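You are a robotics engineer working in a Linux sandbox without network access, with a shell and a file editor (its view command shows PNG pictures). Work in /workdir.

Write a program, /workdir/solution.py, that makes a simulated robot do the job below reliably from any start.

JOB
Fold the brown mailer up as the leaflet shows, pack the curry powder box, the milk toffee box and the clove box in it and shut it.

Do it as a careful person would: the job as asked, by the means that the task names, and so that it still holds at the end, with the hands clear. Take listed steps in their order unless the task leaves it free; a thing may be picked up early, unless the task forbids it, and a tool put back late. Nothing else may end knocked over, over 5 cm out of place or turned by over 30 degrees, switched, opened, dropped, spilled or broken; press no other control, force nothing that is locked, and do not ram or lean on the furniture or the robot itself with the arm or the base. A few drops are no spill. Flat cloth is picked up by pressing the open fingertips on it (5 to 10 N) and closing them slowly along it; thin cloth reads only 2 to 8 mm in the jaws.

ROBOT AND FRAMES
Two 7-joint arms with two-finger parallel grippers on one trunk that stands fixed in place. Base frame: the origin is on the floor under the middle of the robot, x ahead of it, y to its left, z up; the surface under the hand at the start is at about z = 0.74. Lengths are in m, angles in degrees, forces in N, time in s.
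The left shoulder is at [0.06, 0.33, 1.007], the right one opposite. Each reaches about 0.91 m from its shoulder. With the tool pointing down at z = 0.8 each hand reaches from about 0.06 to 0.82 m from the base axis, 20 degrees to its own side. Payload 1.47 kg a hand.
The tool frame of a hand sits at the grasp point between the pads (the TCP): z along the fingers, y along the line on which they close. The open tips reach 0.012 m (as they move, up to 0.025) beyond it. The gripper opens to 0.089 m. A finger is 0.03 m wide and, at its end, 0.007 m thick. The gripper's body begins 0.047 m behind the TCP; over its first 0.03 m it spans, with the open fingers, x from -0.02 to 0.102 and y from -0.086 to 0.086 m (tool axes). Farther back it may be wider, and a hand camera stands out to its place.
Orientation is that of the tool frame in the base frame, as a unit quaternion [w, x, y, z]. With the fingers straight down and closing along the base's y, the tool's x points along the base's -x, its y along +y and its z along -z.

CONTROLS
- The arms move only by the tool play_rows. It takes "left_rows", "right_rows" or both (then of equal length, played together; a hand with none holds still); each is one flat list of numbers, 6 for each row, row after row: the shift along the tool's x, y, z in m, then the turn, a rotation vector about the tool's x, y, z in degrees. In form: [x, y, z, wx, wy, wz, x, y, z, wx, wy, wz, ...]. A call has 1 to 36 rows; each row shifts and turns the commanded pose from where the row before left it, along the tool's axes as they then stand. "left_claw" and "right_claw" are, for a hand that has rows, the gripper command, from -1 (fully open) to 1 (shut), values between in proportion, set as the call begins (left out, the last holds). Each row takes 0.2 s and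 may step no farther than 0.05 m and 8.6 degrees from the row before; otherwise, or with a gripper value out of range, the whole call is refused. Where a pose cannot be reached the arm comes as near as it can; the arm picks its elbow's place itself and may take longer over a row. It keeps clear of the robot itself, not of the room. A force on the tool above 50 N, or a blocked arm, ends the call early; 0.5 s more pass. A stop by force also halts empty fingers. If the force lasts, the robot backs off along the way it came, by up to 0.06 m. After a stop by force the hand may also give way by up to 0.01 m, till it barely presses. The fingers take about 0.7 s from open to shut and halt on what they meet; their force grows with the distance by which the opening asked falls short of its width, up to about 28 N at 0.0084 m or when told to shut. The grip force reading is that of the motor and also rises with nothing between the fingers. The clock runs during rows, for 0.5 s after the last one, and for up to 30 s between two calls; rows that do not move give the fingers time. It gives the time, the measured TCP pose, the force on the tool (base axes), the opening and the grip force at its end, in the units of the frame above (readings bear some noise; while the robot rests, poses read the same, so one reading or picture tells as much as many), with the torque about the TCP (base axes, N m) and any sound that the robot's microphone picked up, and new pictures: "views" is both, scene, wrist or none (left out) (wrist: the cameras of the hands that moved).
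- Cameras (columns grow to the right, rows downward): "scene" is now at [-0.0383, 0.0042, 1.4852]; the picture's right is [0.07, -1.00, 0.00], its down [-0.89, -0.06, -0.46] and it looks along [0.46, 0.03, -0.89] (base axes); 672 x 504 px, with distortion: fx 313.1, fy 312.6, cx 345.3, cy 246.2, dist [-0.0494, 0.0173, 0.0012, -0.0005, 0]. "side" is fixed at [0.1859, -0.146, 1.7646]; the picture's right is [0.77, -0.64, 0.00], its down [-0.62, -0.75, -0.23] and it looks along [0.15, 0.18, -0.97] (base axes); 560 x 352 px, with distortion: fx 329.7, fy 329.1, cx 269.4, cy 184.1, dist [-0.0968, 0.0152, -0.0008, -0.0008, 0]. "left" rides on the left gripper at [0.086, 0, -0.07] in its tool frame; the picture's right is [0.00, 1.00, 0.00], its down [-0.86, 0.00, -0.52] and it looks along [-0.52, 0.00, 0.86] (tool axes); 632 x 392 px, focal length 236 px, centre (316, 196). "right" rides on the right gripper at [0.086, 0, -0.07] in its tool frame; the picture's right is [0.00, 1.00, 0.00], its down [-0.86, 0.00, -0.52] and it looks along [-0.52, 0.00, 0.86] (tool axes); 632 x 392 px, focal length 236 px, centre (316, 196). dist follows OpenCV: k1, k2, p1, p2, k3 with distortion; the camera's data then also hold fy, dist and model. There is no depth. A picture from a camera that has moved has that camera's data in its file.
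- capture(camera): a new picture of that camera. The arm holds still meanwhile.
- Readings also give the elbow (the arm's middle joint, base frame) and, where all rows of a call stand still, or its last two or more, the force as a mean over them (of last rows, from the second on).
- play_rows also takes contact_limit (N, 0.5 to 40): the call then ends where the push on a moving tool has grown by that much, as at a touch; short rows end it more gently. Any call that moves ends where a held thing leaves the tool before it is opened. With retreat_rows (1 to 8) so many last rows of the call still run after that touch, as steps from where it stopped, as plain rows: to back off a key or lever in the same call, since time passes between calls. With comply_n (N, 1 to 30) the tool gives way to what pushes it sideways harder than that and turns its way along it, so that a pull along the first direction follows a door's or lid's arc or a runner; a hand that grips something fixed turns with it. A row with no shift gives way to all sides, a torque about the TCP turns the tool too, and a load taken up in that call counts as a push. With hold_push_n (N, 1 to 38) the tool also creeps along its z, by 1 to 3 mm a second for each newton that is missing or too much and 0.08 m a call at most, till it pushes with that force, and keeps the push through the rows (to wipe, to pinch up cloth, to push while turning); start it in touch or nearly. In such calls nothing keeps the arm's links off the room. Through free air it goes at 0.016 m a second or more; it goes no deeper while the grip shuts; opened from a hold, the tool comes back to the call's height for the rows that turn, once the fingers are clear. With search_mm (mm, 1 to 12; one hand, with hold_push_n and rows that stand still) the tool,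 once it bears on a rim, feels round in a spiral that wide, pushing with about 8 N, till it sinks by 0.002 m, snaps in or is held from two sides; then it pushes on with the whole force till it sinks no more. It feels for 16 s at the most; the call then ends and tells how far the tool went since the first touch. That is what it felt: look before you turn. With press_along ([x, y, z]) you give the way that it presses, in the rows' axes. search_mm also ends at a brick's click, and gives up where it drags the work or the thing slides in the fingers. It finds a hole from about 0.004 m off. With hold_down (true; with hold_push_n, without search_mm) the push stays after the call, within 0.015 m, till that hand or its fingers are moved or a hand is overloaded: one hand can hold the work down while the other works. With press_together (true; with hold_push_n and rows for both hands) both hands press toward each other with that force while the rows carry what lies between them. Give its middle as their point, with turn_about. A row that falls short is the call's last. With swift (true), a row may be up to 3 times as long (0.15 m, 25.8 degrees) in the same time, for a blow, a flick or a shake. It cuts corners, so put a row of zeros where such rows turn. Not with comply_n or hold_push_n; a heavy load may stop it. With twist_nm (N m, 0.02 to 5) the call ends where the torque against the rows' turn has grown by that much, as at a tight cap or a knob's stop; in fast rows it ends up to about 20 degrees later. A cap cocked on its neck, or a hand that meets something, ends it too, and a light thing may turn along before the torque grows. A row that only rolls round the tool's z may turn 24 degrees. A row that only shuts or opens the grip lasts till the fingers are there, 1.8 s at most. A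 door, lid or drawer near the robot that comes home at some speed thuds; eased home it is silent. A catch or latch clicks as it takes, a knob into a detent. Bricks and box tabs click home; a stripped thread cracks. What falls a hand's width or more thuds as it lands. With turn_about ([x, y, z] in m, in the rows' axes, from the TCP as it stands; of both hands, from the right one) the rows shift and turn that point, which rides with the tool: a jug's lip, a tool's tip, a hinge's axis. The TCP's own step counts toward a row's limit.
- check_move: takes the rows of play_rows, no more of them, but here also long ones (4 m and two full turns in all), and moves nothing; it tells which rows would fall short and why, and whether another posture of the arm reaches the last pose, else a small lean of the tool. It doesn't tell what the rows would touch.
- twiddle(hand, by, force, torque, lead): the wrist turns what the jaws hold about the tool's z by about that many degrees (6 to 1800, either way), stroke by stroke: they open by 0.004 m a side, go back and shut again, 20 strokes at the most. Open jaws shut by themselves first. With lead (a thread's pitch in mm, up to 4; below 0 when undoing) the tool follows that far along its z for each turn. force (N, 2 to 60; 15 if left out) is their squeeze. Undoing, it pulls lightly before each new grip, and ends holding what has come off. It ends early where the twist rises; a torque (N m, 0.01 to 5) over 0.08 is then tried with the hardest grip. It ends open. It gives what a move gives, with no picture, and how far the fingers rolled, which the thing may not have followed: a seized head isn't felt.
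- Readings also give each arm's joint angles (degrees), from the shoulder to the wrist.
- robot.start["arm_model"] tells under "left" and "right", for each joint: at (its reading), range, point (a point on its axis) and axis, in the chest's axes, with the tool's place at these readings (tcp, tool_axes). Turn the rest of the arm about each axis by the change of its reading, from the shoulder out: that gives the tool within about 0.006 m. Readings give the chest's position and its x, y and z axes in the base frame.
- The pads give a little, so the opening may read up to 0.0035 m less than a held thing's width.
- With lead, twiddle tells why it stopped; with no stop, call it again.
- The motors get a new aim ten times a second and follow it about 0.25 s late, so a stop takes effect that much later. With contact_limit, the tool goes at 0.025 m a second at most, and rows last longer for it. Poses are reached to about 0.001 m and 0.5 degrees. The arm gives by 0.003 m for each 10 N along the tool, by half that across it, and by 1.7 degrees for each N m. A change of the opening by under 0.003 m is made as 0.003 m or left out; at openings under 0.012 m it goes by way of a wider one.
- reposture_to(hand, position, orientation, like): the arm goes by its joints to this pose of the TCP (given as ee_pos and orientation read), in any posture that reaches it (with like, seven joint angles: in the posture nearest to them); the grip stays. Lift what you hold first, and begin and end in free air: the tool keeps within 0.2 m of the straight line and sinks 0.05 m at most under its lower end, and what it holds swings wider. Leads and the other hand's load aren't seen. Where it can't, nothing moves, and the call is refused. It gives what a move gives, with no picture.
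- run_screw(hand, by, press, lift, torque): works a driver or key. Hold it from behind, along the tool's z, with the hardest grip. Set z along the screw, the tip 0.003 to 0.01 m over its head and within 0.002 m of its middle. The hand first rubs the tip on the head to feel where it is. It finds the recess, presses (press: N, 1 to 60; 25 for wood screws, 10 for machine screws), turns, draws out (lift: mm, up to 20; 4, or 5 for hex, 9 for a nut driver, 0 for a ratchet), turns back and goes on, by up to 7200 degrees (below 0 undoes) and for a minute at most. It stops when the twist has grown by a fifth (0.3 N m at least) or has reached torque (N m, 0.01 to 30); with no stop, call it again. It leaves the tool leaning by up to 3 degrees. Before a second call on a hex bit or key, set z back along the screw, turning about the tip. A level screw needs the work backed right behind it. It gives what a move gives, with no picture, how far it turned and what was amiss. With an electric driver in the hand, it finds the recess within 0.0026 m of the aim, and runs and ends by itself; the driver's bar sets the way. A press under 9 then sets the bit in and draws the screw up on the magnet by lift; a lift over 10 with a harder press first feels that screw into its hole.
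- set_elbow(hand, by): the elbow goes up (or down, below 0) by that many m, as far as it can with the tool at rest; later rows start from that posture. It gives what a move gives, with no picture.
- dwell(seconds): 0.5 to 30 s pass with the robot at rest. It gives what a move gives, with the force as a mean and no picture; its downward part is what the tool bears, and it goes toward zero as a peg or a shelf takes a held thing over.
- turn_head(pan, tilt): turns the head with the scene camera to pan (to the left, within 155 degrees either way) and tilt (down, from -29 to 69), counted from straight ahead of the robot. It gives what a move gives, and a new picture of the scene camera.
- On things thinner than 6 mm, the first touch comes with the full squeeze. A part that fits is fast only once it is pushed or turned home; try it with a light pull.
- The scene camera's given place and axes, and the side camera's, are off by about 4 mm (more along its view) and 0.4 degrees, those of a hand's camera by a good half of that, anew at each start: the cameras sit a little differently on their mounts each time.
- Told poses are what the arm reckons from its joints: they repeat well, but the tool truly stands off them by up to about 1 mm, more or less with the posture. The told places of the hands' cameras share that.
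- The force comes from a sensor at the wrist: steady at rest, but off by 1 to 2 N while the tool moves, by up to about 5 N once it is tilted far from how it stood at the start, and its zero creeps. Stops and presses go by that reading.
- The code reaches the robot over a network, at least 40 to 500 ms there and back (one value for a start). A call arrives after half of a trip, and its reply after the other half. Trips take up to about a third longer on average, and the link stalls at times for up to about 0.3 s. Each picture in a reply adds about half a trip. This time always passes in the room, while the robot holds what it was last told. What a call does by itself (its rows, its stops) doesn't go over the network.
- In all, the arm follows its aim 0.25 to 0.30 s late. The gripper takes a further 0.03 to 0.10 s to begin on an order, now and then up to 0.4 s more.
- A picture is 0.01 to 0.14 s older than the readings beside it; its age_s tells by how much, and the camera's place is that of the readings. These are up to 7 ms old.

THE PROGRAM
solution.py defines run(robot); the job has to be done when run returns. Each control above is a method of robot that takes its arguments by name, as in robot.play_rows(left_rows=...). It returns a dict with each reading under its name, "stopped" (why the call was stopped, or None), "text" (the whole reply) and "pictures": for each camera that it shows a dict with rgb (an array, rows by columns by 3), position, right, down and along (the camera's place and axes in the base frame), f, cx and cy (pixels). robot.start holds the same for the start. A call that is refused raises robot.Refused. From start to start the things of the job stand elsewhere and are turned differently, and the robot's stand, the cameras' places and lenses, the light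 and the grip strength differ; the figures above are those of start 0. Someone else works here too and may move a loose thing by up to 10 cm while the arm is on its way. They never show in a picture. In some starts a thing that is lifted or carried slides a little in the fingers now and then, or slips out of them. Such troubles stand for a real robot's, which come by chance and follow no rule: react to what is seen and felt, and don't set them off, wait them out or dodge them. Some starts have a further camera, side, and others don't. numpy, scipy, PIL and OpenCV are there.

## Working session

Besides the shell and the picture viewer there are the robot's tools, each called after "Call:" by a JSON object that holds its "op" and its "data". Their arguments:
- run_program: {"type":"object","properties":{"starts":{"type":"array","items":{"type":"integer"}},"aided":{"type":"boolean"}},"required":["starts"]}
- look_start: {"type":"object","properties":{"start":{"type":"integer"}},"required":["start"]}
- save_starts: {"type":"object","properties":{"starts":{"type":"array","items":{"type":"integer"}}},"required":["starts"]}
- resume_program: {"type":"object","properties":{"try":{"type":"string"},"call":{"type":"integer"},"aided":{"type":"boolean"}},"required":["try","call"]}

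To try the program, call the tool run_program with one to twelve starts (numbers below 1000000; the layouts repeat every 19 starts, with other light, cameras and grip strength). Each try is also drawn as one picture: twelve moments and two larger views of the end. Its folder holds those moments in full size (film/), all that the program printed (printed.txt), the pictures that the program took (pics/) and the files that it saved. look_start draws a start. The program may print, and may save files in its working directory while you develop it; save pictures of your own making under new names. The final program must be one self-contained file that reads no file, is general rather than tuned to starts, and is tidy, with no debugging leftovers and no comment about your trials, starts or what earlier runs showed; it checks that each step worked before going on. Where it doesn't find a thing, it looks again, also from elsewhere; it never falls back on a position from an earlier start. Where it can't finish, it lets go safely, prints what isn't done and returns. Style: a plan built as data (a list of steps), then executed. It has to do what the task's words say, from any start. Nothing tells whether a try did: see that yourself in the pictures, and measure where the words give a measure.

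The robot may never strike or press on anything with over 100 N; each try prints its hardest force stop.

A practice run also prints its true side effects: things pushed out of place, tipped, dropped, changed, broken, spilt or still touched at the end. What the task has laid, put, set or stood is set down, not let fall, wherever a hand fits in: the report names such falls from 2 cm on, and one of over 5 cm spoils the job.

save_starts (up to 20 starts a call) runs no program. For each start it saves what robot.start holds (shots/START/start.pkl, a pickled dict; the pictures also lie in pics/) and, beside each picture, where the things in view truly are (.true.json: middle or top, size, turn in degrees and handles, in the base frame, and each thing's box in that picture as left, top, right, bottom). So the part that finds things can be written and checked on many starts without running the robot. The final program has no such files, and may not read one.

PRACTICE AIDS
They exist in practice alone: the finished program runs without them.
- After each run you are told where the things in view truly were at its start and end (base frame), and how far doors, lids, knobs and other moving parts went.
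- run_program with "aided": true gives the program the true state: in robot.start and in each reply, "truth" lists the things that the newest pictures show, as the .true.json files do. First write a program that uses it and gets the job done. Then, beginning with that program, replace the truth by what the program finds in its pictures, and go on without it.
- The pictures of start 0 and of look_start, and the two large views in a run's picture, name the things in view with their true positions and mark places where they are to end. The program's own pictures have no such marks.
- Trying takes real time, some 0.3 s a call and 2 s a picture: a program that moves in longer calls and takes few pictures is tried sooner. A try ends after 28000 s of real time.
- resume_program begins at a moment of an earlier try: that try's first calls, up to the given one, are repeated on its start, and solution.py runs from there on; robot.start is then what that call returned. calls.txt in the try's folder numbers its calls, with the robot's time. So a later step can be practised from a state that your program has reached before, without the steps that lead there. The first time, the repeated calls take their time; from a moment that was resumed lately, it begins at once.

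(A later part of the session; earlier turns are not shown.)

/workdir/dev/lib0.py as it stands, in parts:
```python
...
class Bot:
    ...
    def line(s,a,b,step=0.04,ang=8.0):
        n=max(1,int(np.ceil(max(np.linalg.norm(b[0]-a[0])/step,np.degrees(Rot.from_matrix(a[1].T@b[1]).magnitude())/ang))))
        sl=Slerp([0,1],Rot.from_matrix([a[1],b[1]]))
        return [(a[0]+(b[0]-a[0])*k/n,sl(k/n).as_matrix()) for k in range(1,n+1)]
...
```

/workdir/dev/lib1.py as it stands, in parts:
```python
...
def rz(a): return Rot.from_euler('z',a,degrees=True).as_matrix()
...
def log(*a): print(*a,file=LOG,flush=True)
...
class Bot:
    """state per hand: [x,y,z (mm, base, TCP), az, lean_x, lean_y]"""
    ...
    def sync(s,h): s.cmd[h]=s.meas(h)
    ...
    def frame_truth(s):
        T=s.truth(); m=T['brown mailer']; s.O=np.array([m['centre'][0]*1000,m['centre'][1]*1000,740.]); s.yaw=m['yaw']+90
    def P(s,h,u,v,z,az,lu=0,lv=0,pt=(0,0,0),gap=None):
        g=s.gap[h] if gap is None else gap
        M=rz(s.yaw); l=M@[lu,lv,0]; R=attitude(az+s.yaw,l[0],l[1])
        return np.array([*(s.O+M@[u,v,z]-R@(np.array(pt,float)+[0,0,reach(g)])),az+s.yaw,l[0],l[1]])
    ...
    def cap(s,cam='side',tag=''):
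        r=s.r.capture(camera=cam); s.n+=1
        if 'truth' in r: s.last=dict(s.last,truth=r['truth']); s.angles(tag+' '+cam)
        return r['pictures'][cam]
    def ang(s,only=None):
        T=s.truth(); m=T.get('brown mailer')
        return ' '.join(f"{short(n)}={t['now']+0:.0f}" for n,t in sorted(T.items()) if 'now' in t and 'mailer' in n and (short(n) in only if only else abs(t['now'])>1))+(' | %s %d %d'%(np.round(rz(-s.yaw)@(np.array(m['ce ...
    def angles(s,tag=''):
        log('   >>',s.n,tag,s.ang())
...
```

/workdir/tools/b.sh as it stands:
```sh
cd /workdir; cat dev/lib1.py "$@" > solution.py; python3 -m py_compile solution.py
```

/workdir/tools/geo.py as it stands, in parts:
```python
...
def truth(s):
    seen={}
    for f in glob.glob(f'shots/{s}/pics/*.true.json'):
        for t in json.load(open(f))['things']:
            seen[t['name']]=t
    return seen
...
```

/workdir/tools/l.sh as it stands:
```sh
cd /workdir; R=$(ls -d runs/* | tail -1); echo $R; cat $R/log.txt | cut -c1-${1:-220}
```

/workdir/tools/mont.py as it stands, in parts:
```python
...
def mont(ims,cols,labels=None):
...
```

View /workdir/start0/pics/000_scene.png

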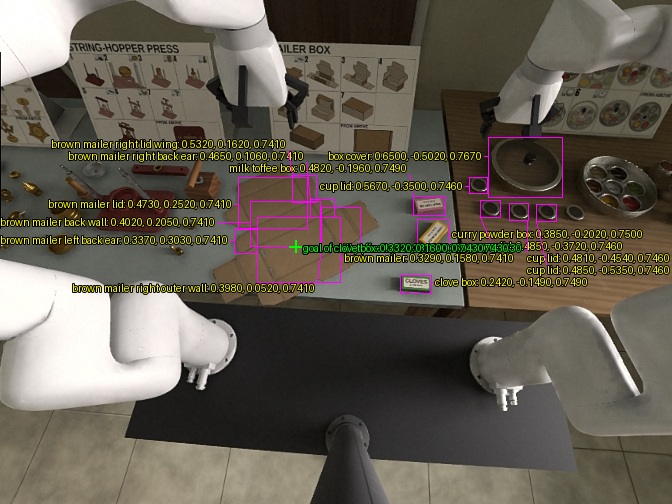

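```bash
cd /workdir; tools/l.sh 200 | sed 's/(l [^)]*)//'; ls runs/013_start9 runs/013_start9/film; ls; cat shots/9/pics/000_scene.true.json | python3 -c "
import json,sys
d=json.load(sys.stdin)
for t in (d if isinstance(d,list) else d.get('things',d)):
    print(t)
" | cut -c1-330 | head -30
```

```text
runs/013_start9:
calls.txt
film
film.png
log.txt
pics
printed.txt
solution.py

runs/013_start9/film:
00_0s.png
01_15s.png
02_26s.png
03_32s.png
04_47s.png
05_63s.png
06_79s.png
07_97s.png
08_114s.png
09_123s.png
10_138s.png
11_171s.png
__pycache__
dev
pics
runs
shots
solution.py
start0
tools
{'name': 'brown mailer', 'centre': [0.337, 0.163, 0.741], 'size': [0.191, 0.113, 0.003], 'yaw': -98.0, 'tilt': 0, 'foot_top_z': [0.74, 0.743], 'box': [223, 244, 315, 298]}
{'name': 'curry powder box', 'centre': [0.524, -0.062, 0.75], 'size': [0.085, 0.04, 0.02], 'yaw': 18.0, 'tilt': 0, 'foot_top_z': [0.74, 0.76], 'box': [350, 183, 378, 217]}
{'name': 'brown mailer inside', 'top': [0.341, 0.162, 0.743], 'size': [0.147, 0.086], 'yaw': -98.0}
{'name': 'milk toffee box', 'centre': [0.406, -0.136, 0.749], 'size': [0.08, 0.042, 0.018], 'yaw': 9.0, 'tilt': 0, 'foot_top_z': [0.74, 0.758], 'box': [385, 221, 411, 256]}
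{'name': 'clove box', 'centre': [0.547, -0.166, 0.749], 'size': [0.072, 0.036, 0.018], 'yaw': -154.0, 'tilt': 0, 'foot_top_z': [0.74, 0.758], 'box': [390, 178, 417, 206]}
{'name': 'brown mailer back wall', 'centre': [0.423, 0.151, 0.741], 'moves': 'turns', 'axis': [-0.13, -0.99, 0.0], 'pivot': [0.393, 0.155, 0.741], 'now': -0.0, 'shut_open': [90.0, 0.0], 'box': [237, 224, 318, 252]}
{'name': 'brown mailer left back ear', 'centre': [0.438, 0.267, 0.741], 'handles': [[0.436, 0.287, 0.741]], 'moves': 'turns', 'axis': [0.99, -0.13, 0.0], 'pivot': [0.436, 0.242, 0.741], 'now': 0.0, 'shut_open': [90.0, 0.0], 'box': [217, 224, 243, 245]}
{'name': 'brown mailer lid', 'centre': [0.508, 0.139, 0.741], 'moves': 'turns', 'axis': [-0.13, -0.99, 0.0], 'pivot': [0.453, 0.147, 0.741], 'now': -0.0, 'shut_open': [90.0, 0.0], 'box': [246, 189, 321, 230]}
{'name': 'brown mailer left lid wing', 'centre': [0.523, 0.245, 0.741], 'handles': [[0.537, 0.265, 0.741]], 'moves': 'turns', 'axis': [0.99, -0.13, 0.0], 'pivot': [0.517, 0.223, 0.741], 'now': 0.0, 'shut_open': [90.0, 0.0], 'box': [232, 192, 255, 223]}
{'name': 'brown mailer left outer wall', 'centre': [0.354, 0.288, 0.741], 'moves': 'turns', 'axis': [0.99, -0.13, 0.0], 'pivot': [0.35, 0.258, 0.741], 'now': -0.0, 'shut_open': [90.0, 0.0], 'box': [196, 242, 236, 290]}
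{'name': 'brown mailer right inner wall', 'centre': [0.311, -0.029, 0.741], 'handles': [[0.308, -0.051, 0.741]], 'moves': 'turns', 'axis': [-0.99, 0.13, 0.0], 'pivot': [0.315, 0.0, 0.741], 'now': 0.0, 'shut_open': [90.0, 0.0], 'box': [338, 256, 370, 300]}
{'name': 'brown mailer right back ear', 'centre': [0.406, 0.035, 0.741], 'handles': [[0.399, 0.016, 0.741]], 'moves': 'turns', 'axis': [-0.99, 0.13, 0.0], 'pivot': [0.411, 0.059, 0.741], 'now': 0.0, 'shut_open': [90.0, 0.0], 'box': [314, 231, 338, 253]}
{'name': 'brown mailer right lid wing', 'centre': [0.494, 0.033, 0.741], 'handles': [[0.502, 0.01, 0.741]], 'moves': 'turns', 'axis': [-0.99, 0.13, 0.0], 'pivot': [0.495, 0.056, 0.741], 'now': 0.0, 'shut_open': [90.0, 0.0], 'box': [314, 197, 339, 229]}
{'name': 'cup lid', 'centre': [0.485, -0.322, 0.746], 'size': [0.05, 0.05, 0.012], 'yaw': 90.0, 'tilt': 0, 'foot_top_z': [0.74, 0.751], 'box': [457, 201, 478, 220]}
{'name': 'brown mailer right wall top', 'centre': [0.315, 0.004, 0.741], 'moves': 'turns', 'axis': [-0.99, 0.13, 0.0], 'pivot': [0.316, 0.007, 0.741], 'now': 0.0, 'shut_open': [90.0, 0.0], 'box': [336, 256, 344, 299]}
{'name': 'brown mailer left wall top', 'centre': [0.358, 0.321, 0.741], 'moves': 'turns', 'axis': [0.99, -0.13, 0.0], 'pivot': [0.358, 0.318, 0.741], 'now': 0.0, 'shut_open': [90.0, 0.0], 'box': [194, 244, 210, 285]}bash: tools/l.sh: Permission denied
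```

View /workdir/runs/013_start9/film.png

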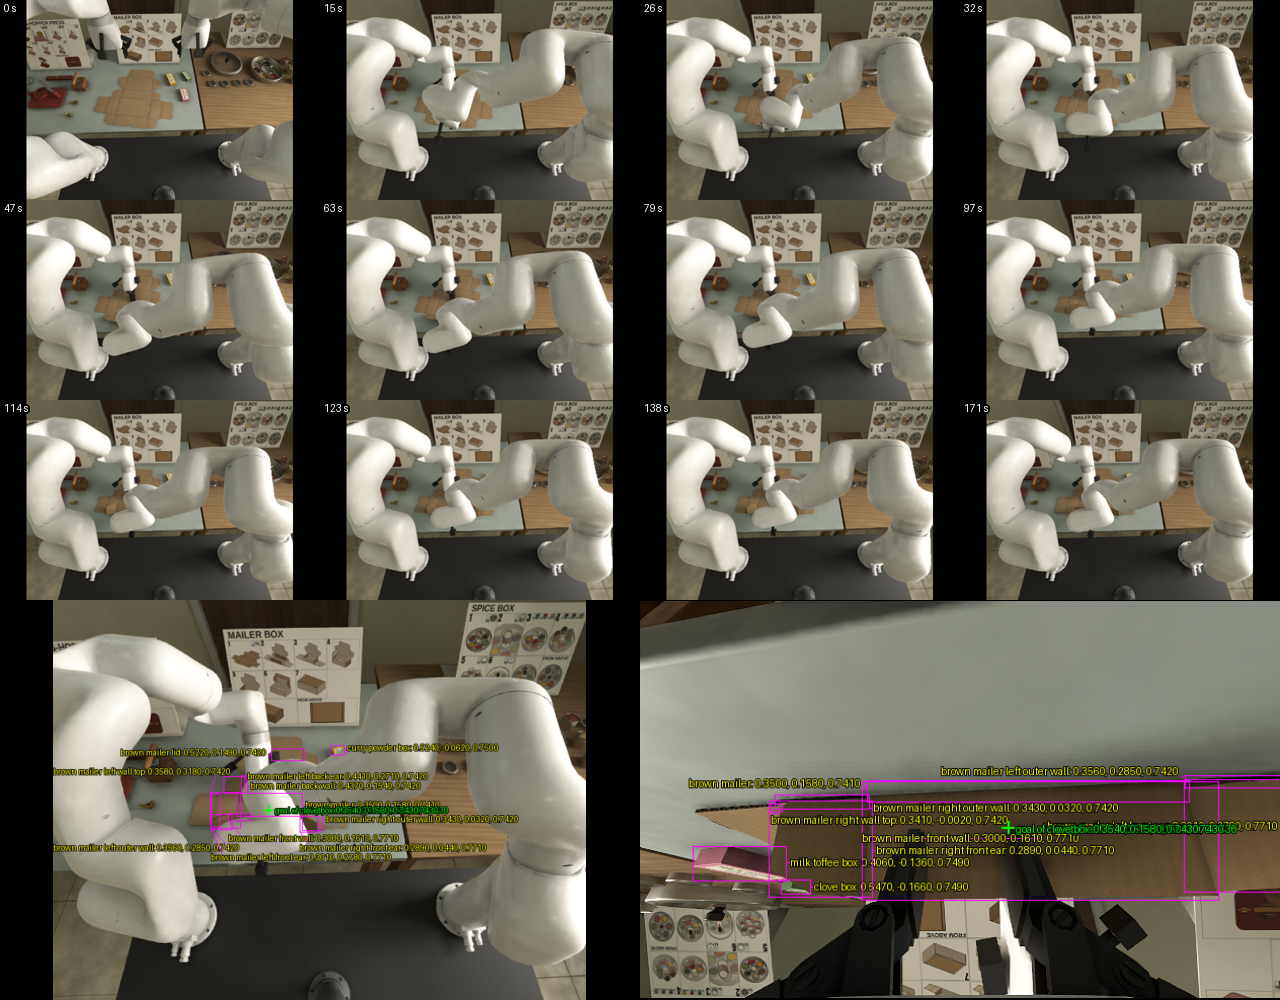

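```bash
cd /workdir; chmod +x tools/*.sh; tools/l.sh 200 | sed 's/(l [^)]*)//'; ls pics pics/* | head -30; ls runs/00[2-4]*/pics | head -30
```

```text
runs/013_start9
1   l tip[ -0.2  99.8 207.7] F[0.1 0.4 0.4] gap0.0 r tip[-100.8 -199.6  207.9] F[ 0.  -0.1  0.1] gap0.0   
2   l tip[31.7  9.6 99.6] F[-0.1 -0.   0.4] r tip[-140.4  -38.9   80.7] F[-0.8 -0.4  0.4]   
3   l tip[32.2  9.4 40.4] F[ 0.  -0.1  0.3]   
4   l tip[32.1  9.5 13.1] F[ 0.1 -0.2  0.9]   
5 hold  l tip[32.3  9.7  8.6] F[-0.4 -0.3  2.3] TOUCH  
6   l tip[32.4  9.4  6.2] F[-4.7  1.6 25.3]   
   >> 7  side  | [0 0 1] 0 0
8   r tip[-142.8  -40.3   30.2] F[-0.4 -0.2  0.1] gap39.9    F=0 | [0 0 1] 0 0
9   r tip[-142.5  -40.3    7.4] F[ 0.7 -1.  -0.1]    F=0 | [0 0 1] 0 0
10 table  r tip[-142.3  -40.    -0.5] F[-0.  -0.5  0.2]  TOUCH  F=0 | [0 0 1] 0 0
11   r tip[-140.8  -41.2   -0.3] F[-0.3 -0.6 -0.3]    F=0 | [0 0 1] 0 0
12 edge  r tip[-134.5  -41.5   -0.4] F[-0.5 -0.4 -0.4]  TOUCH  F=0 | [0 0 1] 0 0
13 press  r tip[-133.3  -41.8   -0. ] F[-5.4 -1.1  0.6]    F=0 | [ 0 -1  1] 0 0
14 A up  r tip[-132.5  -40.9    2.6] F[-6.3 -0.9 -1.1]    F=5 | [ 1 -1  1] 1 0
15 to B  r tip[-130.6  -44.3    2.1] F[-6.1 -2.2 -0.9]    F=5 | [ 2 -1  1] 1 0
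16 level  r tip[-128.9  -41.9    5.2] F[-6.4 -1.6 -2. ]    F=9 | [ 2 -2  1] 1 0
17 lean  r tip[-125.3  -41.6    8.3] F[-6.6 -2.8 -2.7]    F=15 | [ 3 -2  2] 1 0
18 lean  r tip[-119.5  -41.    12. ] F[-6.6 -1.7 -2.1]    F=22 | [ 4 -1  2] 2 0
19 40  r tip[-109.4  -41.7   27.9] F[-6.3 -1.2 -0.4]    F=40 | [ 4 -1  1] 2 0
20 60  r tip[-94.1 -41.4  38.4] F[-4.5 -0.7 -0.2]    F=58 | [ 4 -1  1] 2 0
21 free  r tip[-117.   -42.8   20.6] F[-0.5 -0.2  0.2] ERR[20 -4 -6  0  0  0] J[ 86  23  -3 122 -44  44 -54]   {'right hand out of reach, approached as far as the
   rest 30.0 30.0
22   r tip[-116.9  -43.1   20.7] F[-0.1 -0.2 -0.2] ERR[ 4 -2 21  0  0  0] J[ 86  23  -3 122 -43  45 -54]   {'right hand out of reach, approached as far as the arm
23 push90  r tip[-74.1 -40.3  45.2] F[-4.1 -1.2  1.2] ERR[-3  2  1  0  0  0] J[ 81  20  -4 122 -43  44 -61]    F=81 | [ 4 -1  1] 2 0
24 free  r tip[-110.1  -43.4   26.3] F[ 0.1 -0.7 -0.1] ERR[ 17  -4 -15   0   0   0] J[ 84  23  -2 122 -44  45 -55]   {'right hand out of reach, approached as far 
   rest 40.6 40.6
25   r tip[-111.   -43.6   26.4] F[ 0.4 -0.6  0.1] ERR[ 8 -3 17  0  0  0] J[ 84  23  -2 122 -44  45 -55]   {'right hand out of reach, approached as far as the arm
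26 push120  r tip[-46.6 -40.6  39.8] F[-2.6  0.   2.9]    F=113 | [ 4 -1  1] 2 0
27 free  r tip[-97.9 -43.2  37.6] F[ 0.1 -0.6 -0.4] ERR[ 17  -3 -16   0   0   0] J[ 84  21  -3 122 -43  45 -58]   {'right hand out of reach, approached as far as 
   rest 58.3 58.3
28   r tip[-97.9 -42.4  37.6] F[ 0.  -0.8  0.2] ERR[14 -2 14  0  0  0] J[ 84  21  -3 122 -43  45 -58]   {'right hand out of reach, approached as far as the arm ca
29 push140  r tip[-32.  -41.6  29.1] F[-1.9  0.6  3.3]    F=134 | [ 4 -1  1] 2 0
  held [-1.78162636  0.74933804  2.94      ]
30 free  r tip[-94.7 -42.7  48.1] F[-0.2 -0.8  0.1] ERR[ 10  -2 -12   0   0   0] J[ 84  20  -4 123 -42  46 -59]   {'right hand out of reach, approached as far as 
   rest 79.4 79.4
31   r tip[-94.4 -42.7  48. ] F[-0.5 -0.7  0. ] ERR[ 4 -1 11  0  0  0] J[ 84  20  -4 123 -42  46 -59]   {'right hand out of reach, approached as far as the arm ca
32 push160  r tip[-38.3 -39.6  14.8] F[-5.8 -3.3 13.3] ERR[-1  3  7  0 -1  0] J[ 80  25  -7 121 -48  39 -59]    F=142 | [ 4 -1  1] 2 0
33 free  r tip[-30.3 -44.4  21.4] F[-1.8 -0.3  1.8]  stopped in row 7 (right hand): the held thing left the tool; the commanded pose is now the measured one  F=13
   rest 137.5 137.2
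34   r tip[-47.7 -41.7  41.3] F[-1.1 -0.7  0.6]    F=105 | [ 9 -3  1] 3 0
35 push170  r tip[-35.9 -37.6  10.3] F[-4.7 -1.5 15.9] ERR[ 0  4  8  0 -1  0] J[ 68  26   6 120 -54  42 -55]    F=143 | [ 9 -3  1] 3 0
36 free  r tip[-30.  -45.5  16.5] F[-2.5 -1.1  2.6]  stopped in row 8 (right hand): the held thing left the tool; the commanded pose is now the measured one  F=13
   rest 139.4 139.2
37   r tip[-46.6 -41.6  39.6] F[-1.1 -0.8  0. ]    F=102 | [14 -3  1] 5 0
   >> 37  F=102 lBE=1 lFE=-11 rFE=-11 | [14 -3  1] 5 0
pics/a.png
pics/b.png

pics:
a.png
b.png
runs/002_start9/pics:
000_left.json
000_left.png
000_right.json
000_right.png
000_scene.json
000_scene.png
000_side.json
000_side.png
003_scene.json
003_scene.png
004_left.json
004_left.png
004_scene.json
004_scene.png
005_left.json
005_left.png
006_left.json
006_left.png
007_left.json
007_left.png
009_left.json
009_left.png
010_left.json
010_left.png
011_right.json
011_right.png
011_scene.json
011_scene.png
012_left.json
```

```bash
cd /workdir; cat tools/geo.py tools/mont.py; python3 -c "
import pickle
d=pickle.load(open('shots/0/start.pkl','rb'))
print(d.keys()); p=d['pictures']['scene']; print({k:(v if k!='rgb' else v.shape) for k,v in p.items()})
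import json; print(json.dumps(d['arm_model'])[:2500])
"
```

```text
import json,glob,numpy as np,collections
acc=collections.defaultdict(list)
def truth(s):
    seen={}
    for f in glob.glob(f'shots/{s}/pics/*.true.json'):
        for t in json.load(open(f))['things']:
            seen[t['name']]=t
    return seen
if __name__=='__main__':
  names=collections.Counter()
  for s in range(19):
    seen=truth(s)
    names.update(seen.keys())
    m=seen['brown mailer']; c=np.array(m['centre']); 
    ax=[np.array(t['axis']) for n,t in seen.items() if 'back wall' in n]
    a=np.radians(m['yaw'])
    X=np.array([np.cos(a),np.sin(a),0]); Y=np.array([-np.sin(a),np.cos(a),0])
    print(s,m['centre'],m['yaw']+90,[ (n[:5],seen[n]['centre'][:2],seen[n]['yaw']) for n in('curry powder box','milk toffee box','clove box') if n in seen])
    for n,t in seen.items():
        if 'mailer' in n and 'pivot' in t:
            f=lambda p:[(np.array(p)-c)@X,(np.array(p)-c)@Y]
            acc[n].append(f(t['centre'])+f(t['pivot'])+(f(t['handles'][0]) if 'handles' in t else [0,0])+[np.array(t['axis'])@X,np.array(t['axis'])@Y]+t['shut_open'])
  for n in sorted(acc): 
    a=np.array(acc[n]); print(f'{n:32s}',len(a),np.round(a.mean(0)[:6]*1000,1),np.round(a.mean(0)[6:],2))
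  print(names)
import sys,cv2,numpy as np
def mont(ims,cols,labels=None):
    h=max(i.shape[0] for i in ims); w=max(i.shape[1] for i in ims)
    rows=(len(ims)+cols-1)//cols
    M=np.zeros((rows*h,cols*w,3),np.uint8)
    for k,i in enumerate(ims):
        i=i.copy()
        if labels: cv2.putText(i,str(labels[k]),(4,16),0,0.55,(0,255,255),2)
        M[k//cols*h:k//cols*h+i.shape[0],k%cols*w:k%cols*w+i.shape[1]]=i
    return M
if __name__=='__main__':
    out=sys.argv[1]; cols=int(sys.argv[2]); sc=float(sys.argv[3])
    fs=sys.argv[4:]
    ims=[cv2.resize(cv2.imread(f),None,fx=sc,fy=sc,interpolation=cv2.INTER_AREA if sc<1 else cv2.INTER_CUBIC) for f in fs]
    cv2.imwrite(out,mont(ims,cols,[f.split('/')[-1][:-4] for f in fs]))
dict_keys(['stopped', 'text', 't', 'left_ee_pos', 'left_orientation', 'left_contact_force', 'left_moment', 'left_finger_gap', 'left_finger_force', 'left_joint angles', 'left_elbow', 'right_ee_pos', 'right_orientation', 'right_contact_force', 'right_moment', 'right_finger_gap', 'right_finger_force', 'right_joint angles', 'right_elbow', 'chest position', 'chest axes', 'head pan, tilt', 'pictures', 'arm_model'])
{'position': array([-0.0383,  0.0042,  1.4852]), 'right': array([ 0.0653, -0.9979,  0.    ]), 'down': array([-0.888 , -0.0581, -0.4561]), 'along': array([ 0.4552,  0.0298, -0.8899]), 'f': 313.1, 'cx': 345.3, 'cy': 246.2, 'fy': 312.6, 'dist': array([-0.0494,  0.0173,  0.0012, -0.0005,  0.    ]), 'model': 'radial', 'age_s': 0.041, 'rgb': (504, 672, 3)}
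{"left": {"at": [69.05, -22.46, -38.41, 114.86, -13.79, 83.17, -145.43], "range": [[-175.0, 175.0], [-116.0, 118.0], [-175.0, 175.0], [-3.0, 181.0], [-175.0, 175.0], [-95.0, 178.0], [-175.0, 175.0]], "point": [[0.06, 0.33, 0.0], [0.06, 0.33, 0.0], [0.02, 0.4346, 0.2708], [0.064, 0.4107, 0.2865], [0.3622, 0.2285, 0.3212], [0.3622, 0.2285, 0.3212], [0.425, 0.1853, 0.2243]], "axis": [[0.0, 0.0, -1.0], [0.9339, 0.3575, 0.0], [0.1366, -0.3568, -0.9241], [0.5265, 0.8164, -0.2374], [-0.8188, 0.5621, 0.1169], [0.5659, 0.8245, -0.0006], [-0.0013, 0.0016, 1.0]], "slides": [false, false, false, false, false, false, false], "tcp": [0.4252, 0.1851, 0.0745], "tool_axes": [[-1.0, -0.0018, -0.0012], [-0.0018, 1.0, -0.0016], [0.0013, -0.0016, -1.0]]}, "right": {"at": [103.9, -31.51, -90.61, 110.71, -33.41, 71.9, -155.65], "range": [[-175.0, 175.0], [-116.0, 118.0], [-175.0, 175.0], [-3.0, 181.0], [-175.0, 175.0], [-95.0, 178.0], [-175.0, 175.0]], "point": [[0.06, -0.33, 0.0], [0.06, -0.33, 0.0], [0.0968, -0.4786, 0.2498], [0.1479, -0.4665, 0.2495], [0.4801, -0.3614, 0.2061], [0.4801, -0.3614, 0.2061], [0.5496, -0.3297, 0.1094]], "axis": [[0.0, 0.0, 1.0], [-0.9707, -0.2402, 0.0], [0.1256, -0.5073, 0.8526], [-0.1944, 0.8301, 0.5226], [0.8656, 0.3958, -0.3067], [-0.4164, 0.9092, -0.0018], [0.0045, 0.0001, -1.0]], "slides": [false, false, false, false, false, false, false], "tcp": [0.5503, -0.3297, -0.0404], "tool_axes": [[-1.0, -0.0044, -0.0045], [-0.0044, 1.0, 0.0001], [0.0045, 0.0001, -1.0]]}}
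```

```bash
cd /workdir; cat > tools/top.py <<'E'
import pickle,numpy as np,cv2,sys
sys.path.insert(0,'tools')
from mont import mont
from geo import truth
def proj(p,X):
    d=X-p['position']; z=d@p['along']; x=d@p['right']/z; y=d@p['down']/z
    if 'dist' in p:
        k1,k2,p1,p2,k3=p['dist']; r=x*x+y*y; g=1+k1*r+k2*r*r+k3*r**3
        x,y=x*g+2*p1*x*y+p2*(r+2*x*x),y*g+p1*(r+2*y*y)+2*p2*x*y
    return np.stack([p['f']*x+p['cx'],p.get('fy',p['f'])*y+p['cy']],-1)
def top(p,x0=0.1,x1=0.85,y0=-0.35,y1=0.7,s=0.0025,z=0.742):
    X,Y=np.meshgrid(np.arange(x1,x0,-s),np.arange(y1,y0,-s),indexing='ij')
    q=proj(p,np.stack([X,Y,X*0+z],-1)).astype(np.float32)
    return cv2.remap(p['rgb'][...,::-1].copy(),q[...,0],q[...,1],cv2.INTER_CUBIC)
if __name__=='__main__':
    ims=[];L=[]
    for s in range(19):
        d=pickle.load(open(f'shots/{s}/start.pkl','rb')); im=top(d['pictures']['scene'])
        for x in(0.2,0.4,0.6,0.8): cv2.line(im,(0,int((0.85-x)/.0025)),(12,int((0.85-x)/.0025)),(0,0,255),2)
        for y in(-0.2,0,0.2,0.4,0.6): cv2.line(im,(int((0.7-y)/.0025),288),(int((0.7-y)/.0025),300),(0,0,255) if y else(0,255,0),2)
        m=truth(s)['brown mailer']
        ims.append(im);L.append(f"{s} {m['centre'][:2]} {m['yaw']+90:.0f}")
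    cv2.imwrite('pics/a.png',mont(ims[:12],4,L[:12])); cv2.imwrite('pics/b.png',mont(ims[12:],4,L[12:]))
E
python3 tools/top.py
```

```text
(no output)
```

View /workdir/pics/a.png

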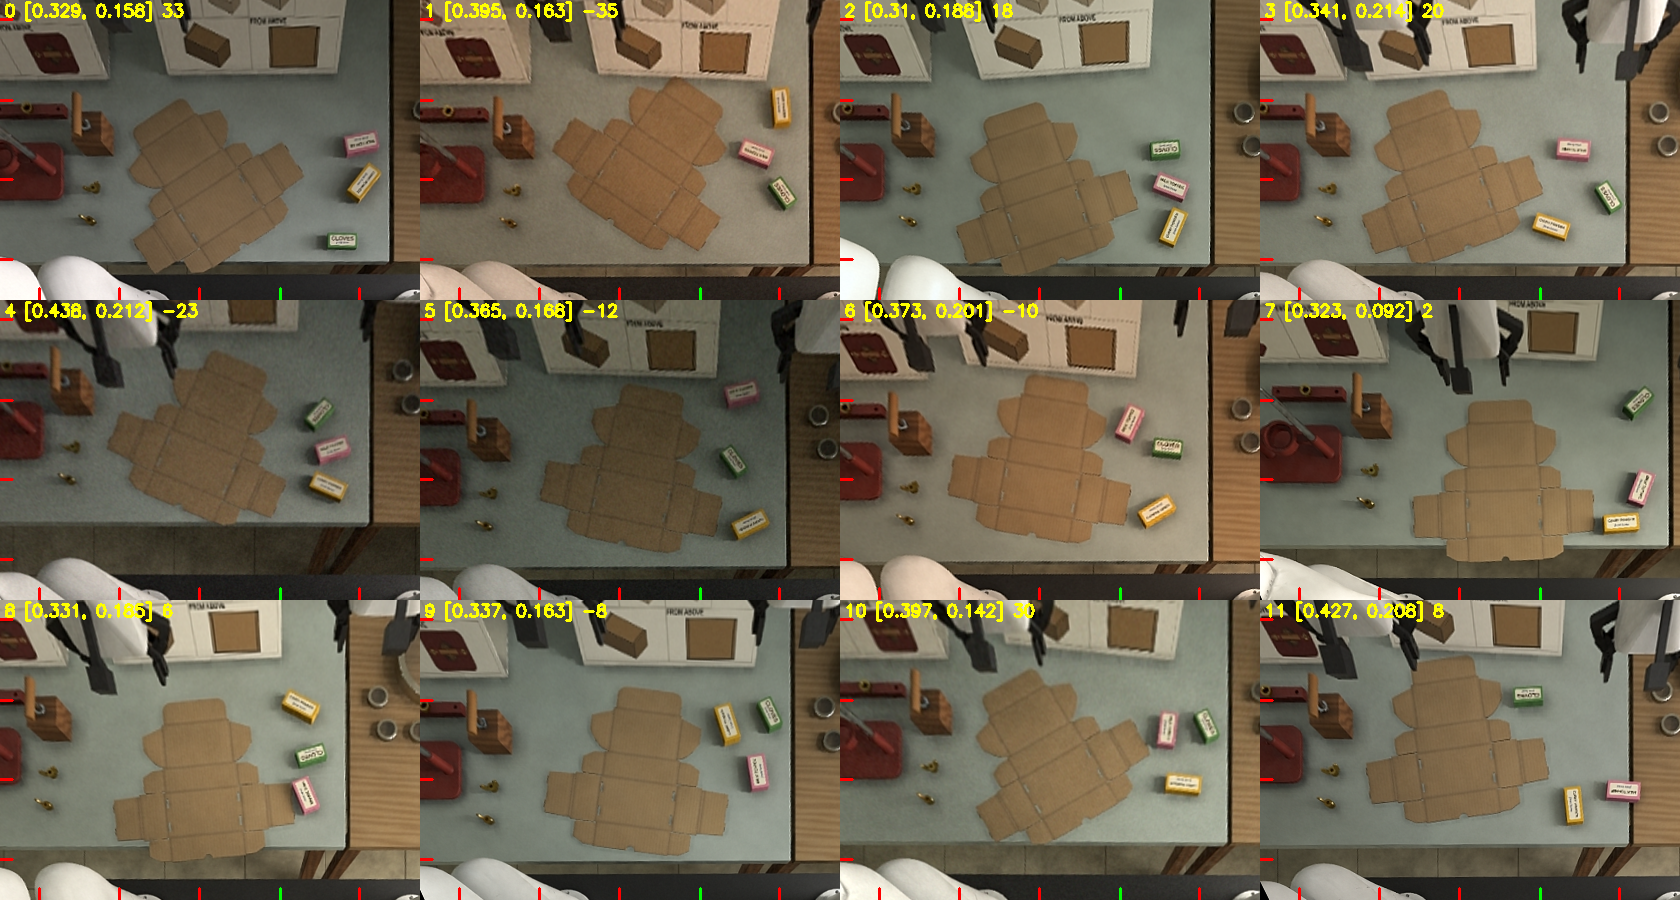

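View /workdir/pics/b.png

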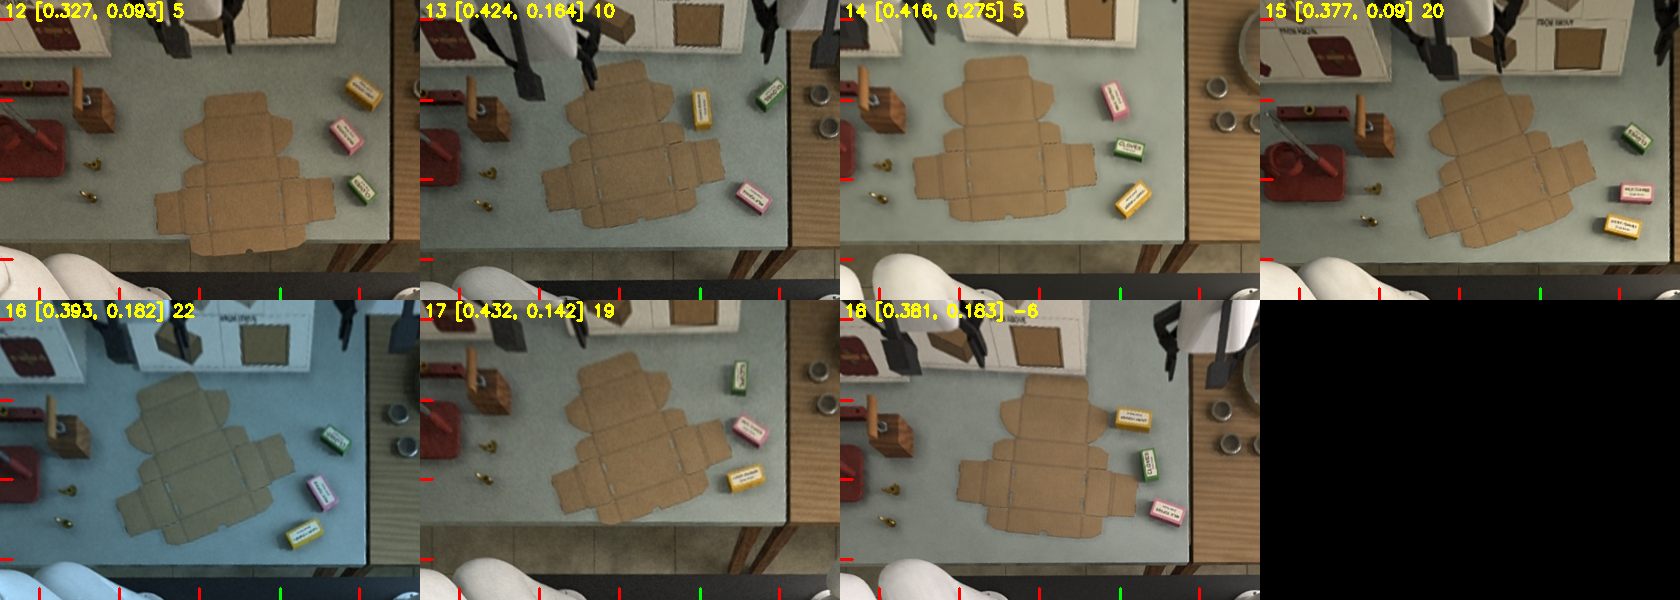

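```bash
cd /workdir; cat > dev/fold.py <<'E'
def sd(a): return np.sin(np.radians(a))
def cd(a): return np.cos(np.radians(a))
class Side:
    """poses in the frame of one wall: x outward from the floor's middle, s along the hinge (to the left of outward)"""
    def __init__(s,b,h,az): s.b,s.h,s.az=b,h,az; s.M=rz(az)
    def __call__(s,x,y,z,lean=0,roll=0,yaw=0,pt=(0,0,0),gap=None):
        p=s.M@[x,y,z]; l=s.M@[lean,roll,0]
        return s.b.P(s.h,*p,s.az+yaw,l[0],l[1],pt=pt,gap=gap)
    def tip(s,pt=(0,0,0)): return s.M.T@s.b.tip(s.h,pt)
    def force(s): return s.M.T@s.b.force(s.h)
    def along(s,d): return s.b.along(s.h,s.M@np.array(d,float))
    def move(s,w,gap=None,**k):
        if gap is not None: k[s.h[0]+'gap']=gap
        return s.b.move(**{s.h:w},**k)
    def settle(s,w,**k):
        s.b.sync(s.h); return s.move(w,**k)

def hold(b,h,pose,N=25):
    b.move(**{h:pose(40)}); b.move(**{h:pose(13)})
    b.move(**{h:pose(-2)},step=3,contact_limit=3,tag='hold')
    b.move(**{h:b.cmd[h]},hold=6,hold_push_n=N,hold_down=True,press_along=b.along(h,[0,0,-1]))
C=(-15,0,0)
def pry(S,edge,y,N,h=6,n=3):
    b=S.b; PT={1:(-15,23.5,0),-1:(-15,-23.5,0)}
    def at(s,x,z,roll,yaw): return S(x,y-23.5*s,z,roll=roll*s,yaw=-yaw*s,pt=PT[s],gap=40)
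    S.move(at(1,edge+8,30,0,4),gap=40,hold=1)
    S.move(at(1,edge+8,6,0,4))
    S.move(at(1,edge+8,-3,0,4),step=3,contact_limit=2,tag='table')
    z0=S.tip(PT[1])[2]+0.6
    S.move(at(1,edge+7,z0,0,4))
    S.move(at(1,edge-8,z0,0,4),step=2,contact_limit=2,tag='edge')
    k=lambda:dict(hold_push_n=N,press_along=S.along([-1,0,0]))
    S.move(b.cmd[S.h],hold=4,tag='press',**k())
    r=np.degrees(np.arcsin(h/50)); s=1
    for i in range(n):
        x=S.tip(PT[s])[0]
        S.move([at(s,x,z0+h,r,4),at(s,x,z0+h,r,0),at(-s,x,z0+.3,-r,4)],step=1,ang=1.5,tag='walk',**k()); s=-s
    x=S.tip(PT[s])[0]
    S.move([at(s,x,z0+1,0,4),at(s,x,z0+1,0,0)],step=1.5,ang=2,tag='level',**k())
    return S.tip(C)
E
cat > dev/e8.py <<'E'
def run(robot):
    b=Bot(robot); b.frame_truth(); P=b.P
    L=lambda *a,**k:P('left',*a,**k); R=lambda *a,**k:P('right',*a,**k)
    b.move(left=L(0,100,220,-90),right=R(-100,-200,220,170),lgap=0,rgap=0)
    b.move(left=L(32,10,100,90,40,10),right=R(-140,-40,80,170))
    hold(b,'left',lambda z:L(32,10,z,90,40,10),30)
    b.cap(); b.watch=['F','lFE']
    S=Side(b,'right',180); y=42
    x,_,z=pry(S,117,y,6)
    def edge(th): return np.array([56.5+60.5*cd(th)+1.5*sd(th),1.5+60.5*sd(th)-1.5*cd(th)])
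    th=15
    for t in (25,35,45,55):
        x,_,z=S.tip(C); d=edge(t)-edge(th); th=t
        S.move(S(x+d[0],y,z+d[1],pt=C),step=1.5,hold_push_n=5,press_along=S.along([-1,0,0]),tag='arc')
    def push(th,r=50): return S(56.5+r*cd(th)+1.5*sd(th),y,1.5+r*sd(th)-1.5*cd(th),pt=C)
    S.move([S(edge(70)[0],y,46,pt=C),push(90)],step=4,hold=2,tag='90')
    last=90
    for th in(120,135,145,152):
        S.move([push(t) for t in range(last,th,5)]+[push(th)],step=6,hold=2,tag=f'push{th}')
        S.move([push(t) for t in range(th,89,-10)]+[push(90),S(100,y,48,pt=C)],step=8,hold=4,tag='free')
        b.last=robot.dwell(seconds=5); log('   rest',b.truth()['brown mailer front wall']['now'])
        S.move(push(90),step=8); last=90
    S.move(S(100,y,48,pt=C),step=8)
    b.last=robot.dwell(seconds=30); b.angles()
E
tools/b.sh dev/fold.py dev/e8.py
```

```text
(no output)
```

Call:
{"op": "run_program", "data": {"starts": [9], "aided": true}}

```text
start 9: the program ran to its end; ended at 148 s after 40 calls; force stops 0; side effects: mailer is still touched; picture: runs/014_start9/film.png
truly, at the start (base frame, m): brown mailer middle [0.337, 0.163, 0.741], turned -98.0 degrees; curry powder box middle [0.524, -0.062, 0.75], turned 18.0 degrees; brown mailer inside top [0.341, 0.162, 0.743], turned -98.0 degrees; milk toffee box middle [0.406, -0.136, 0.749], turned 9.0 degrees; clove box middle [0.547, -0.166, 0.749], turned -154.0 degrees; brown mailer back wall middle [0.423, 0.151, 0.741], turned to -0.0 degrees (shut 90.0, open 0.0); brown mailer left back ear middle [0.438, 0.267, 0.741], turned to 0.0 degrees (shut 90.0, open 0.0); brown mailer lid middle [0.508, 0.139, 0.741], turned to -0.0 degrees (shut 90.0, open 0.0); brown mailer left lid wing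 middle [0.523, 0.245, 0.741], turned to 0.0 degrees (shut 90.0, open 0.0); brown mailer left outer wall middle [0.354, 0.288, 0.741], turned to -0.0 degrees (shut 90.0, open 0.0); brown mailer right inner wall middle [0.311, -0.029, 0.741], turned to 0.0 degrees (shut 90.0, open 0.0); brown mailer right back ear middle [0.406, 0.035, 0.741], turned to 0.0 degrees (shut 90.0, open 0.0); brown mailer right lid wing middle [0.494, 0.033, 0.741], turned to 0.0 degrees (shut 90.0, open 0.0); cup lid middle [0.485, -0.322, 0.746], turned 90.0 degrees; brown mailer right wall top middle [0.315, 0.004, 0.741], turned to 0.0 degrees (shut 90.0, open 0.0); brown mailer left wall top middle [0.358, 0.321, 0.741], turned to 0.0 degrees (shut 90.0, open 0.0)
truly, at the end (base frame, m): brown mailer middle [0.342, 0.16, 0.741], turned -96.0 degrees; curry powder box middle [0.524, -0.062, 0.75], turned 18.0 degrees; brown mailer inside top [0.346, 0.16, 0.743], turned -96.0 degrees; milk toffee box middle [0.406, -0.136, 0.749], turned 9.0 degrees; clove box middle [0.547, -0.166, 0.749], turned -154.0 degrees; brown mailer back wall middle [0.429, 0.151, 0.742], turned to 0.1 degrees (shut 90.0, open 0.0); brown mailer front wall middle [0.28, 0.166, 0.771], turned to 80.1 degrees (shut 90.0, open 0.0); brown mailer right front ear middle [0.268, 0.05, 0.77], turned to -2.6 degrees (shut 90.0, open 0.0); brown mailer left back ear middle [0.439, 0.268, 0.742], turned to 0.1 degrees (shut 90.0, open 0.0); brown mailer left outer wall middle [0.355, 0.286, 0.742], turned to 0.0 degrees (shut 90.0, open 0.0); brown mailer lid middle [0.513, 0.143, 0.742], turned to -0.1 degrees (shut 90.0, open 0.0); brown mailer right back ear middle [0.415, 0.035, 0.742], turned to 0.0 degrees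 (shut 90.0, open 0.0); brown mailer right outer wall middle [0.329, 0.034, 0.742], turned to 0.1 degrees (shut 90.0, open 0.0); brown mailer left front ear middle [0.291, 0.283, 0.77], turned to -2.6 degrees (shut 90.0, open 0.0); brown mailer left wall top middle [0.358, 0.32, 0.742], turned to -0.0 degrees (shut 90.0, open 0.0); brown mailer left lid wing middle [0.525, 0.249, 0.742], turned to -0.0 degrees (shut 90.0, open 0.0)
truly, parts that move: brown mailer back wall turns from 90 (shut) to 0 (open) degrees: -0 at the start, -0 to 0.3 on the way, 0.1 at the end; brown mailer left back ear turns from 90 (shut) to 0 (open) degrees: 0 at the start, 0 to 0.1 on the way, 0.1 at the end; brown mailer lid turns from 90 (shut) to 0 (open) degrees: -0 at the start, -0.1 to -0 on the way, -0.1 at the end; brown mailer left lid wing turns from 90 (shut) to 0 (open) degrees: 0 at the start, 0 to 0 on the way, -0 at the end; brown mailer left outer wall turns from 90 (shut) to 0 (open) degrees: -0 at the start, -0 to 0.1 on the way, 0 at the end; brown mailer right inner wall turns from 90 (shut) to 0 (open) degrees: 0 at the start, 0 to 0 on the way, 0 at the end; brown mailer right back ear turns from 90 (shut) to 0 (open) degrees: 0 at the start, 0 to 0 on the way, 0 at the end; brown mailer right lid wing turns from 90 (shut) to 0 (open) degrees: 0 at the start, 0 to 0 on the way, 0 at the end
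```

```bash
cd /workdir; tools/l.sh 200 | sed 's/(l [^)]*)//'
```

```text
runs/014_start9
1   l tip[  0.1 100.1 207.8] F[ 0.  -0.1 -0.1] gap0.0 r tip[-100.4 -199.9  208.1] F[-0.3  0.1 -0.1] gap0.0   
2   l tip[ 32.1   9.1 100.2] F[0.1 0.1 0.6] r tip[-140.7  -38.9   80.5] F[-0.2  0.1  0.4]   
3   l tip[31.4  9.6 40.1] F[0.1 0.  0.4]   
4   l tip[31.6  9.4 13. ] F[ 0.1 -0.2  1.2]   
5 hold  l tip[32.   9.5  8.7] F[ 0.2 -0.1  1.8] TOUCH  
6   l tip[31.8  9.4  6. ] F[-5.4  1.4 25.2]   
   >> 7  side  | [0 0 1] 0 0
8   r tip[-142.5  -40.8   30.4] F[-0.1 -0.3  0. ] gap39.9    F=0 lFE=0 | [0 0 1] 0 0
9   r tip[-142.3  -39.9    6.6] F[ 0.6 -1.  -0.1]    F=0 lFE=0 | [0 0 1] 0 0
10 table  r tip[-142.2  -40.4   -0.4] F[ 0.2 -0.4  0.4]  TOUCH  F=0 lFE=0 | [0 0 1] 0 0
11   r tip[-140.6  -40.4   -0.2] F[ 0.1 -0.6  0.4]    F=0 lFE=0 | [0 0 1] 0 0
12 edge  r tip[-134.8  -40.9   -0.1] F[ 0.3 -0.8  0. ]  TOUCH  F=0 lFE=0 | [0 0 1] 0 0
13 press  r tip[-133.8  -40.9    0.2] F[-4.8 -1.6  0.9]    F=0 lFE=0 | [ 0 -1  1] 0 0
14 walk  r tip[-131.1  -43.7    2.5] F[-4.3 -1.6  0. ]    F=4 lFE=0 | [ 2 -1  1] 1 0
15 walk  r tip[-129.9  -41.7    2.6] F[-6.9 -2.5 -0.3]    F=7 lFE=0 | [ 3 -2  1] 1 0
16 walk  r tip[-127.6  -42.1    2.8] F[-4.3 -1.4 -2.4]    F=11 lFE=0 | [ 3 -2  1] 2 0
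17 level  r tip[-126.6  -43.3    1.2] F[-6.5 -0.7 -2.1]    F=11 lFE=0 | [ 4 -1  1] 2 0
18 arc  r tip[-125.5  -41.5   10.4] F[-5.4 -1.7 -2.6]    F=16 lFE=0 | [ 4 -1  2] 2 0
19 arc  r tip[-122.5  -41.6   20.1] F[-4.8  0.2 -3.1]    F=24 lFE=0 | [ 4 -2  2] 2 0
20 arc  r tip[-118.   -41.5   28.3] F[-4.5  0.1 -2.8]    F=34 lFE=0 | [ 4 -2  2] 2 0
21 arc  r tip[-111.4  -41.8   36.6] F[-4.5  0.9 -1.4]    F=44 lFE=0 | [ 5 -2  1] 2 0
22 90  r tip[-71.5 -41.2  53.7] F[-3.4  0.6 -0. ]    F=86 lFE=0 | [ 5 -2  1] 2 0
23 push120  r tip[-47.3 -41.7  47. ] F[-2.8  0.5  2.5]    F=114 lFE=0 | [ 5 -2  1] 2 0
24 free  r tip[-113.   -43.2   46.5] F[ 0.2 -0.5  0.1]    F=59 lFE=0 | [ 5 -2  1] 2 0
   rest 58.9
25   r tip[-73.  -41.7  51.9] F[-1.1 -0.5  0.6]    F=85 lFE=0 | [ 5 -2  1] 2 0
26 push135  r tip[-36.  -40.7  40.1] F[-1.1  0.5  3.6]    F=129 lFE=0 | [ 5 -2  1] 2 0
27 free  r tip[-116.1  -42.7   46.3] F[ 0.2 -0.5 -0.3]    F=68 lFE=0 | [ 5 -2  1] 2 0
   rest 68.0
28   r tip[-73.4 -42.3  51.4] F[-0.8 -0.5  0.7]    F=85 lFE=0 | [ 5 -2  1] 2 0
29 push145  r tip[-32.1 -40.6  34.3] F[-3.4 -0.6  5.6]    F=137 lFE=-4 | [ 5 -2  1] 2 0
30 free  r tip[-114.5  -43.2   44.7] F[-0.1 -0.3 -0.1]    F=75 lFE=-1 | [ 5 -2  1] 2 0
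   rest 75.1
31   r tip[-72.9 -42.   52. ] F[-0.8 -1.2  0. ]    F=85 lFE=-1 | [ 5 -2  1] 2 0
32 push152  r tip[-29.1 -39.6  31.1] F[-5.1 -1.1  8.3] ERR[-1  2  5  0  0  0] J[  53   23   10  117   -6   40 -106]    F=141 lFE=-13 | [ 5 -2  1] 2 0
33 free  r tip[-113.7  -43.9   43.7] F[-0.1 -0.7 -0. ] ERR[ 1 -2 -4  0  0  0] J[ 58  18  13 123  -6  40 -96]    F=80 lFE=-3 | [ 5 -2  1] 2 0
   rest 80.1
34   r tip[-72.7 -42.7  51.3] F[-0.9 -0.9  0. ]    F=85 lFE=-3 | [ 5 -2  1] 2 0
35   r tip[-115.6  -42.5   48.1] F[-0.2 -0.8 -0.2]    F=80 lFE=-3 | [ 5 -2  1] 2 0
   >> 35  F=80 lFE=-3 rFE=-3 | [ 5 -2  1] 2 0
```

```bash
cd /workdir; sed -n 20,27p runs/014_start9/calls.txt | cut -c1-150; cat > dev/e9.py <<'E'
def run(robot):
    b=Bot(robot); b.frame_truth(); b.O=np.array([341.5,160.5,740]); b.yaw=-6; b.gap['right']=40; b.cmd['right'][3]%=360
    b.watch=['F','lFE']
    S=Side(b,'right',180); y=42
    def push(th,r=50): return S(56.5+r*cd(th)+1.5*sd(th),y,1.5+r*sd(th)-1.5*cd(th),pt=C)
    last=90
    for th,T in((90,30),(110,0),(110,30),(132,0),(132,0),(132,3),(132,10),(132,30),(132,90)):
        S.move([push(t) for t in range(last,th,5)]+[push(th)],step=6,hold=2,tag=f'push{th}')
        while T>0:
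            b.last=robot.dwell(seconds=min(T,30)); T-=30; log('   held',np.round(b.force('right'),2),b.ang(['F']))
        S.move([push(t) for t in range(th,89,-10)]+[push(90),S(110,y,46,pt=C)],step=8,hold=4,tag='free')
        b.last=robot.dwell(seconds=2); log('   rest',b.truth()['brown mailer front wall']['now'])
    for i in range(4):
        b.last=robot.dwell(seconds=30); log('   rest',b.truth()['brown mailer front wall']['now'])
E
tools/b.sh dev/fold.py dev/e9.py
```

```text
20 44.1 s play_rows
21 46.5 s play_rows
22 50.1 s play_rows
23 52.7 s play_rows
24 57.1 s play_rows
25 62.9 s dwell
26 64.8 s play_rows
27 68.0 s play_rows
```

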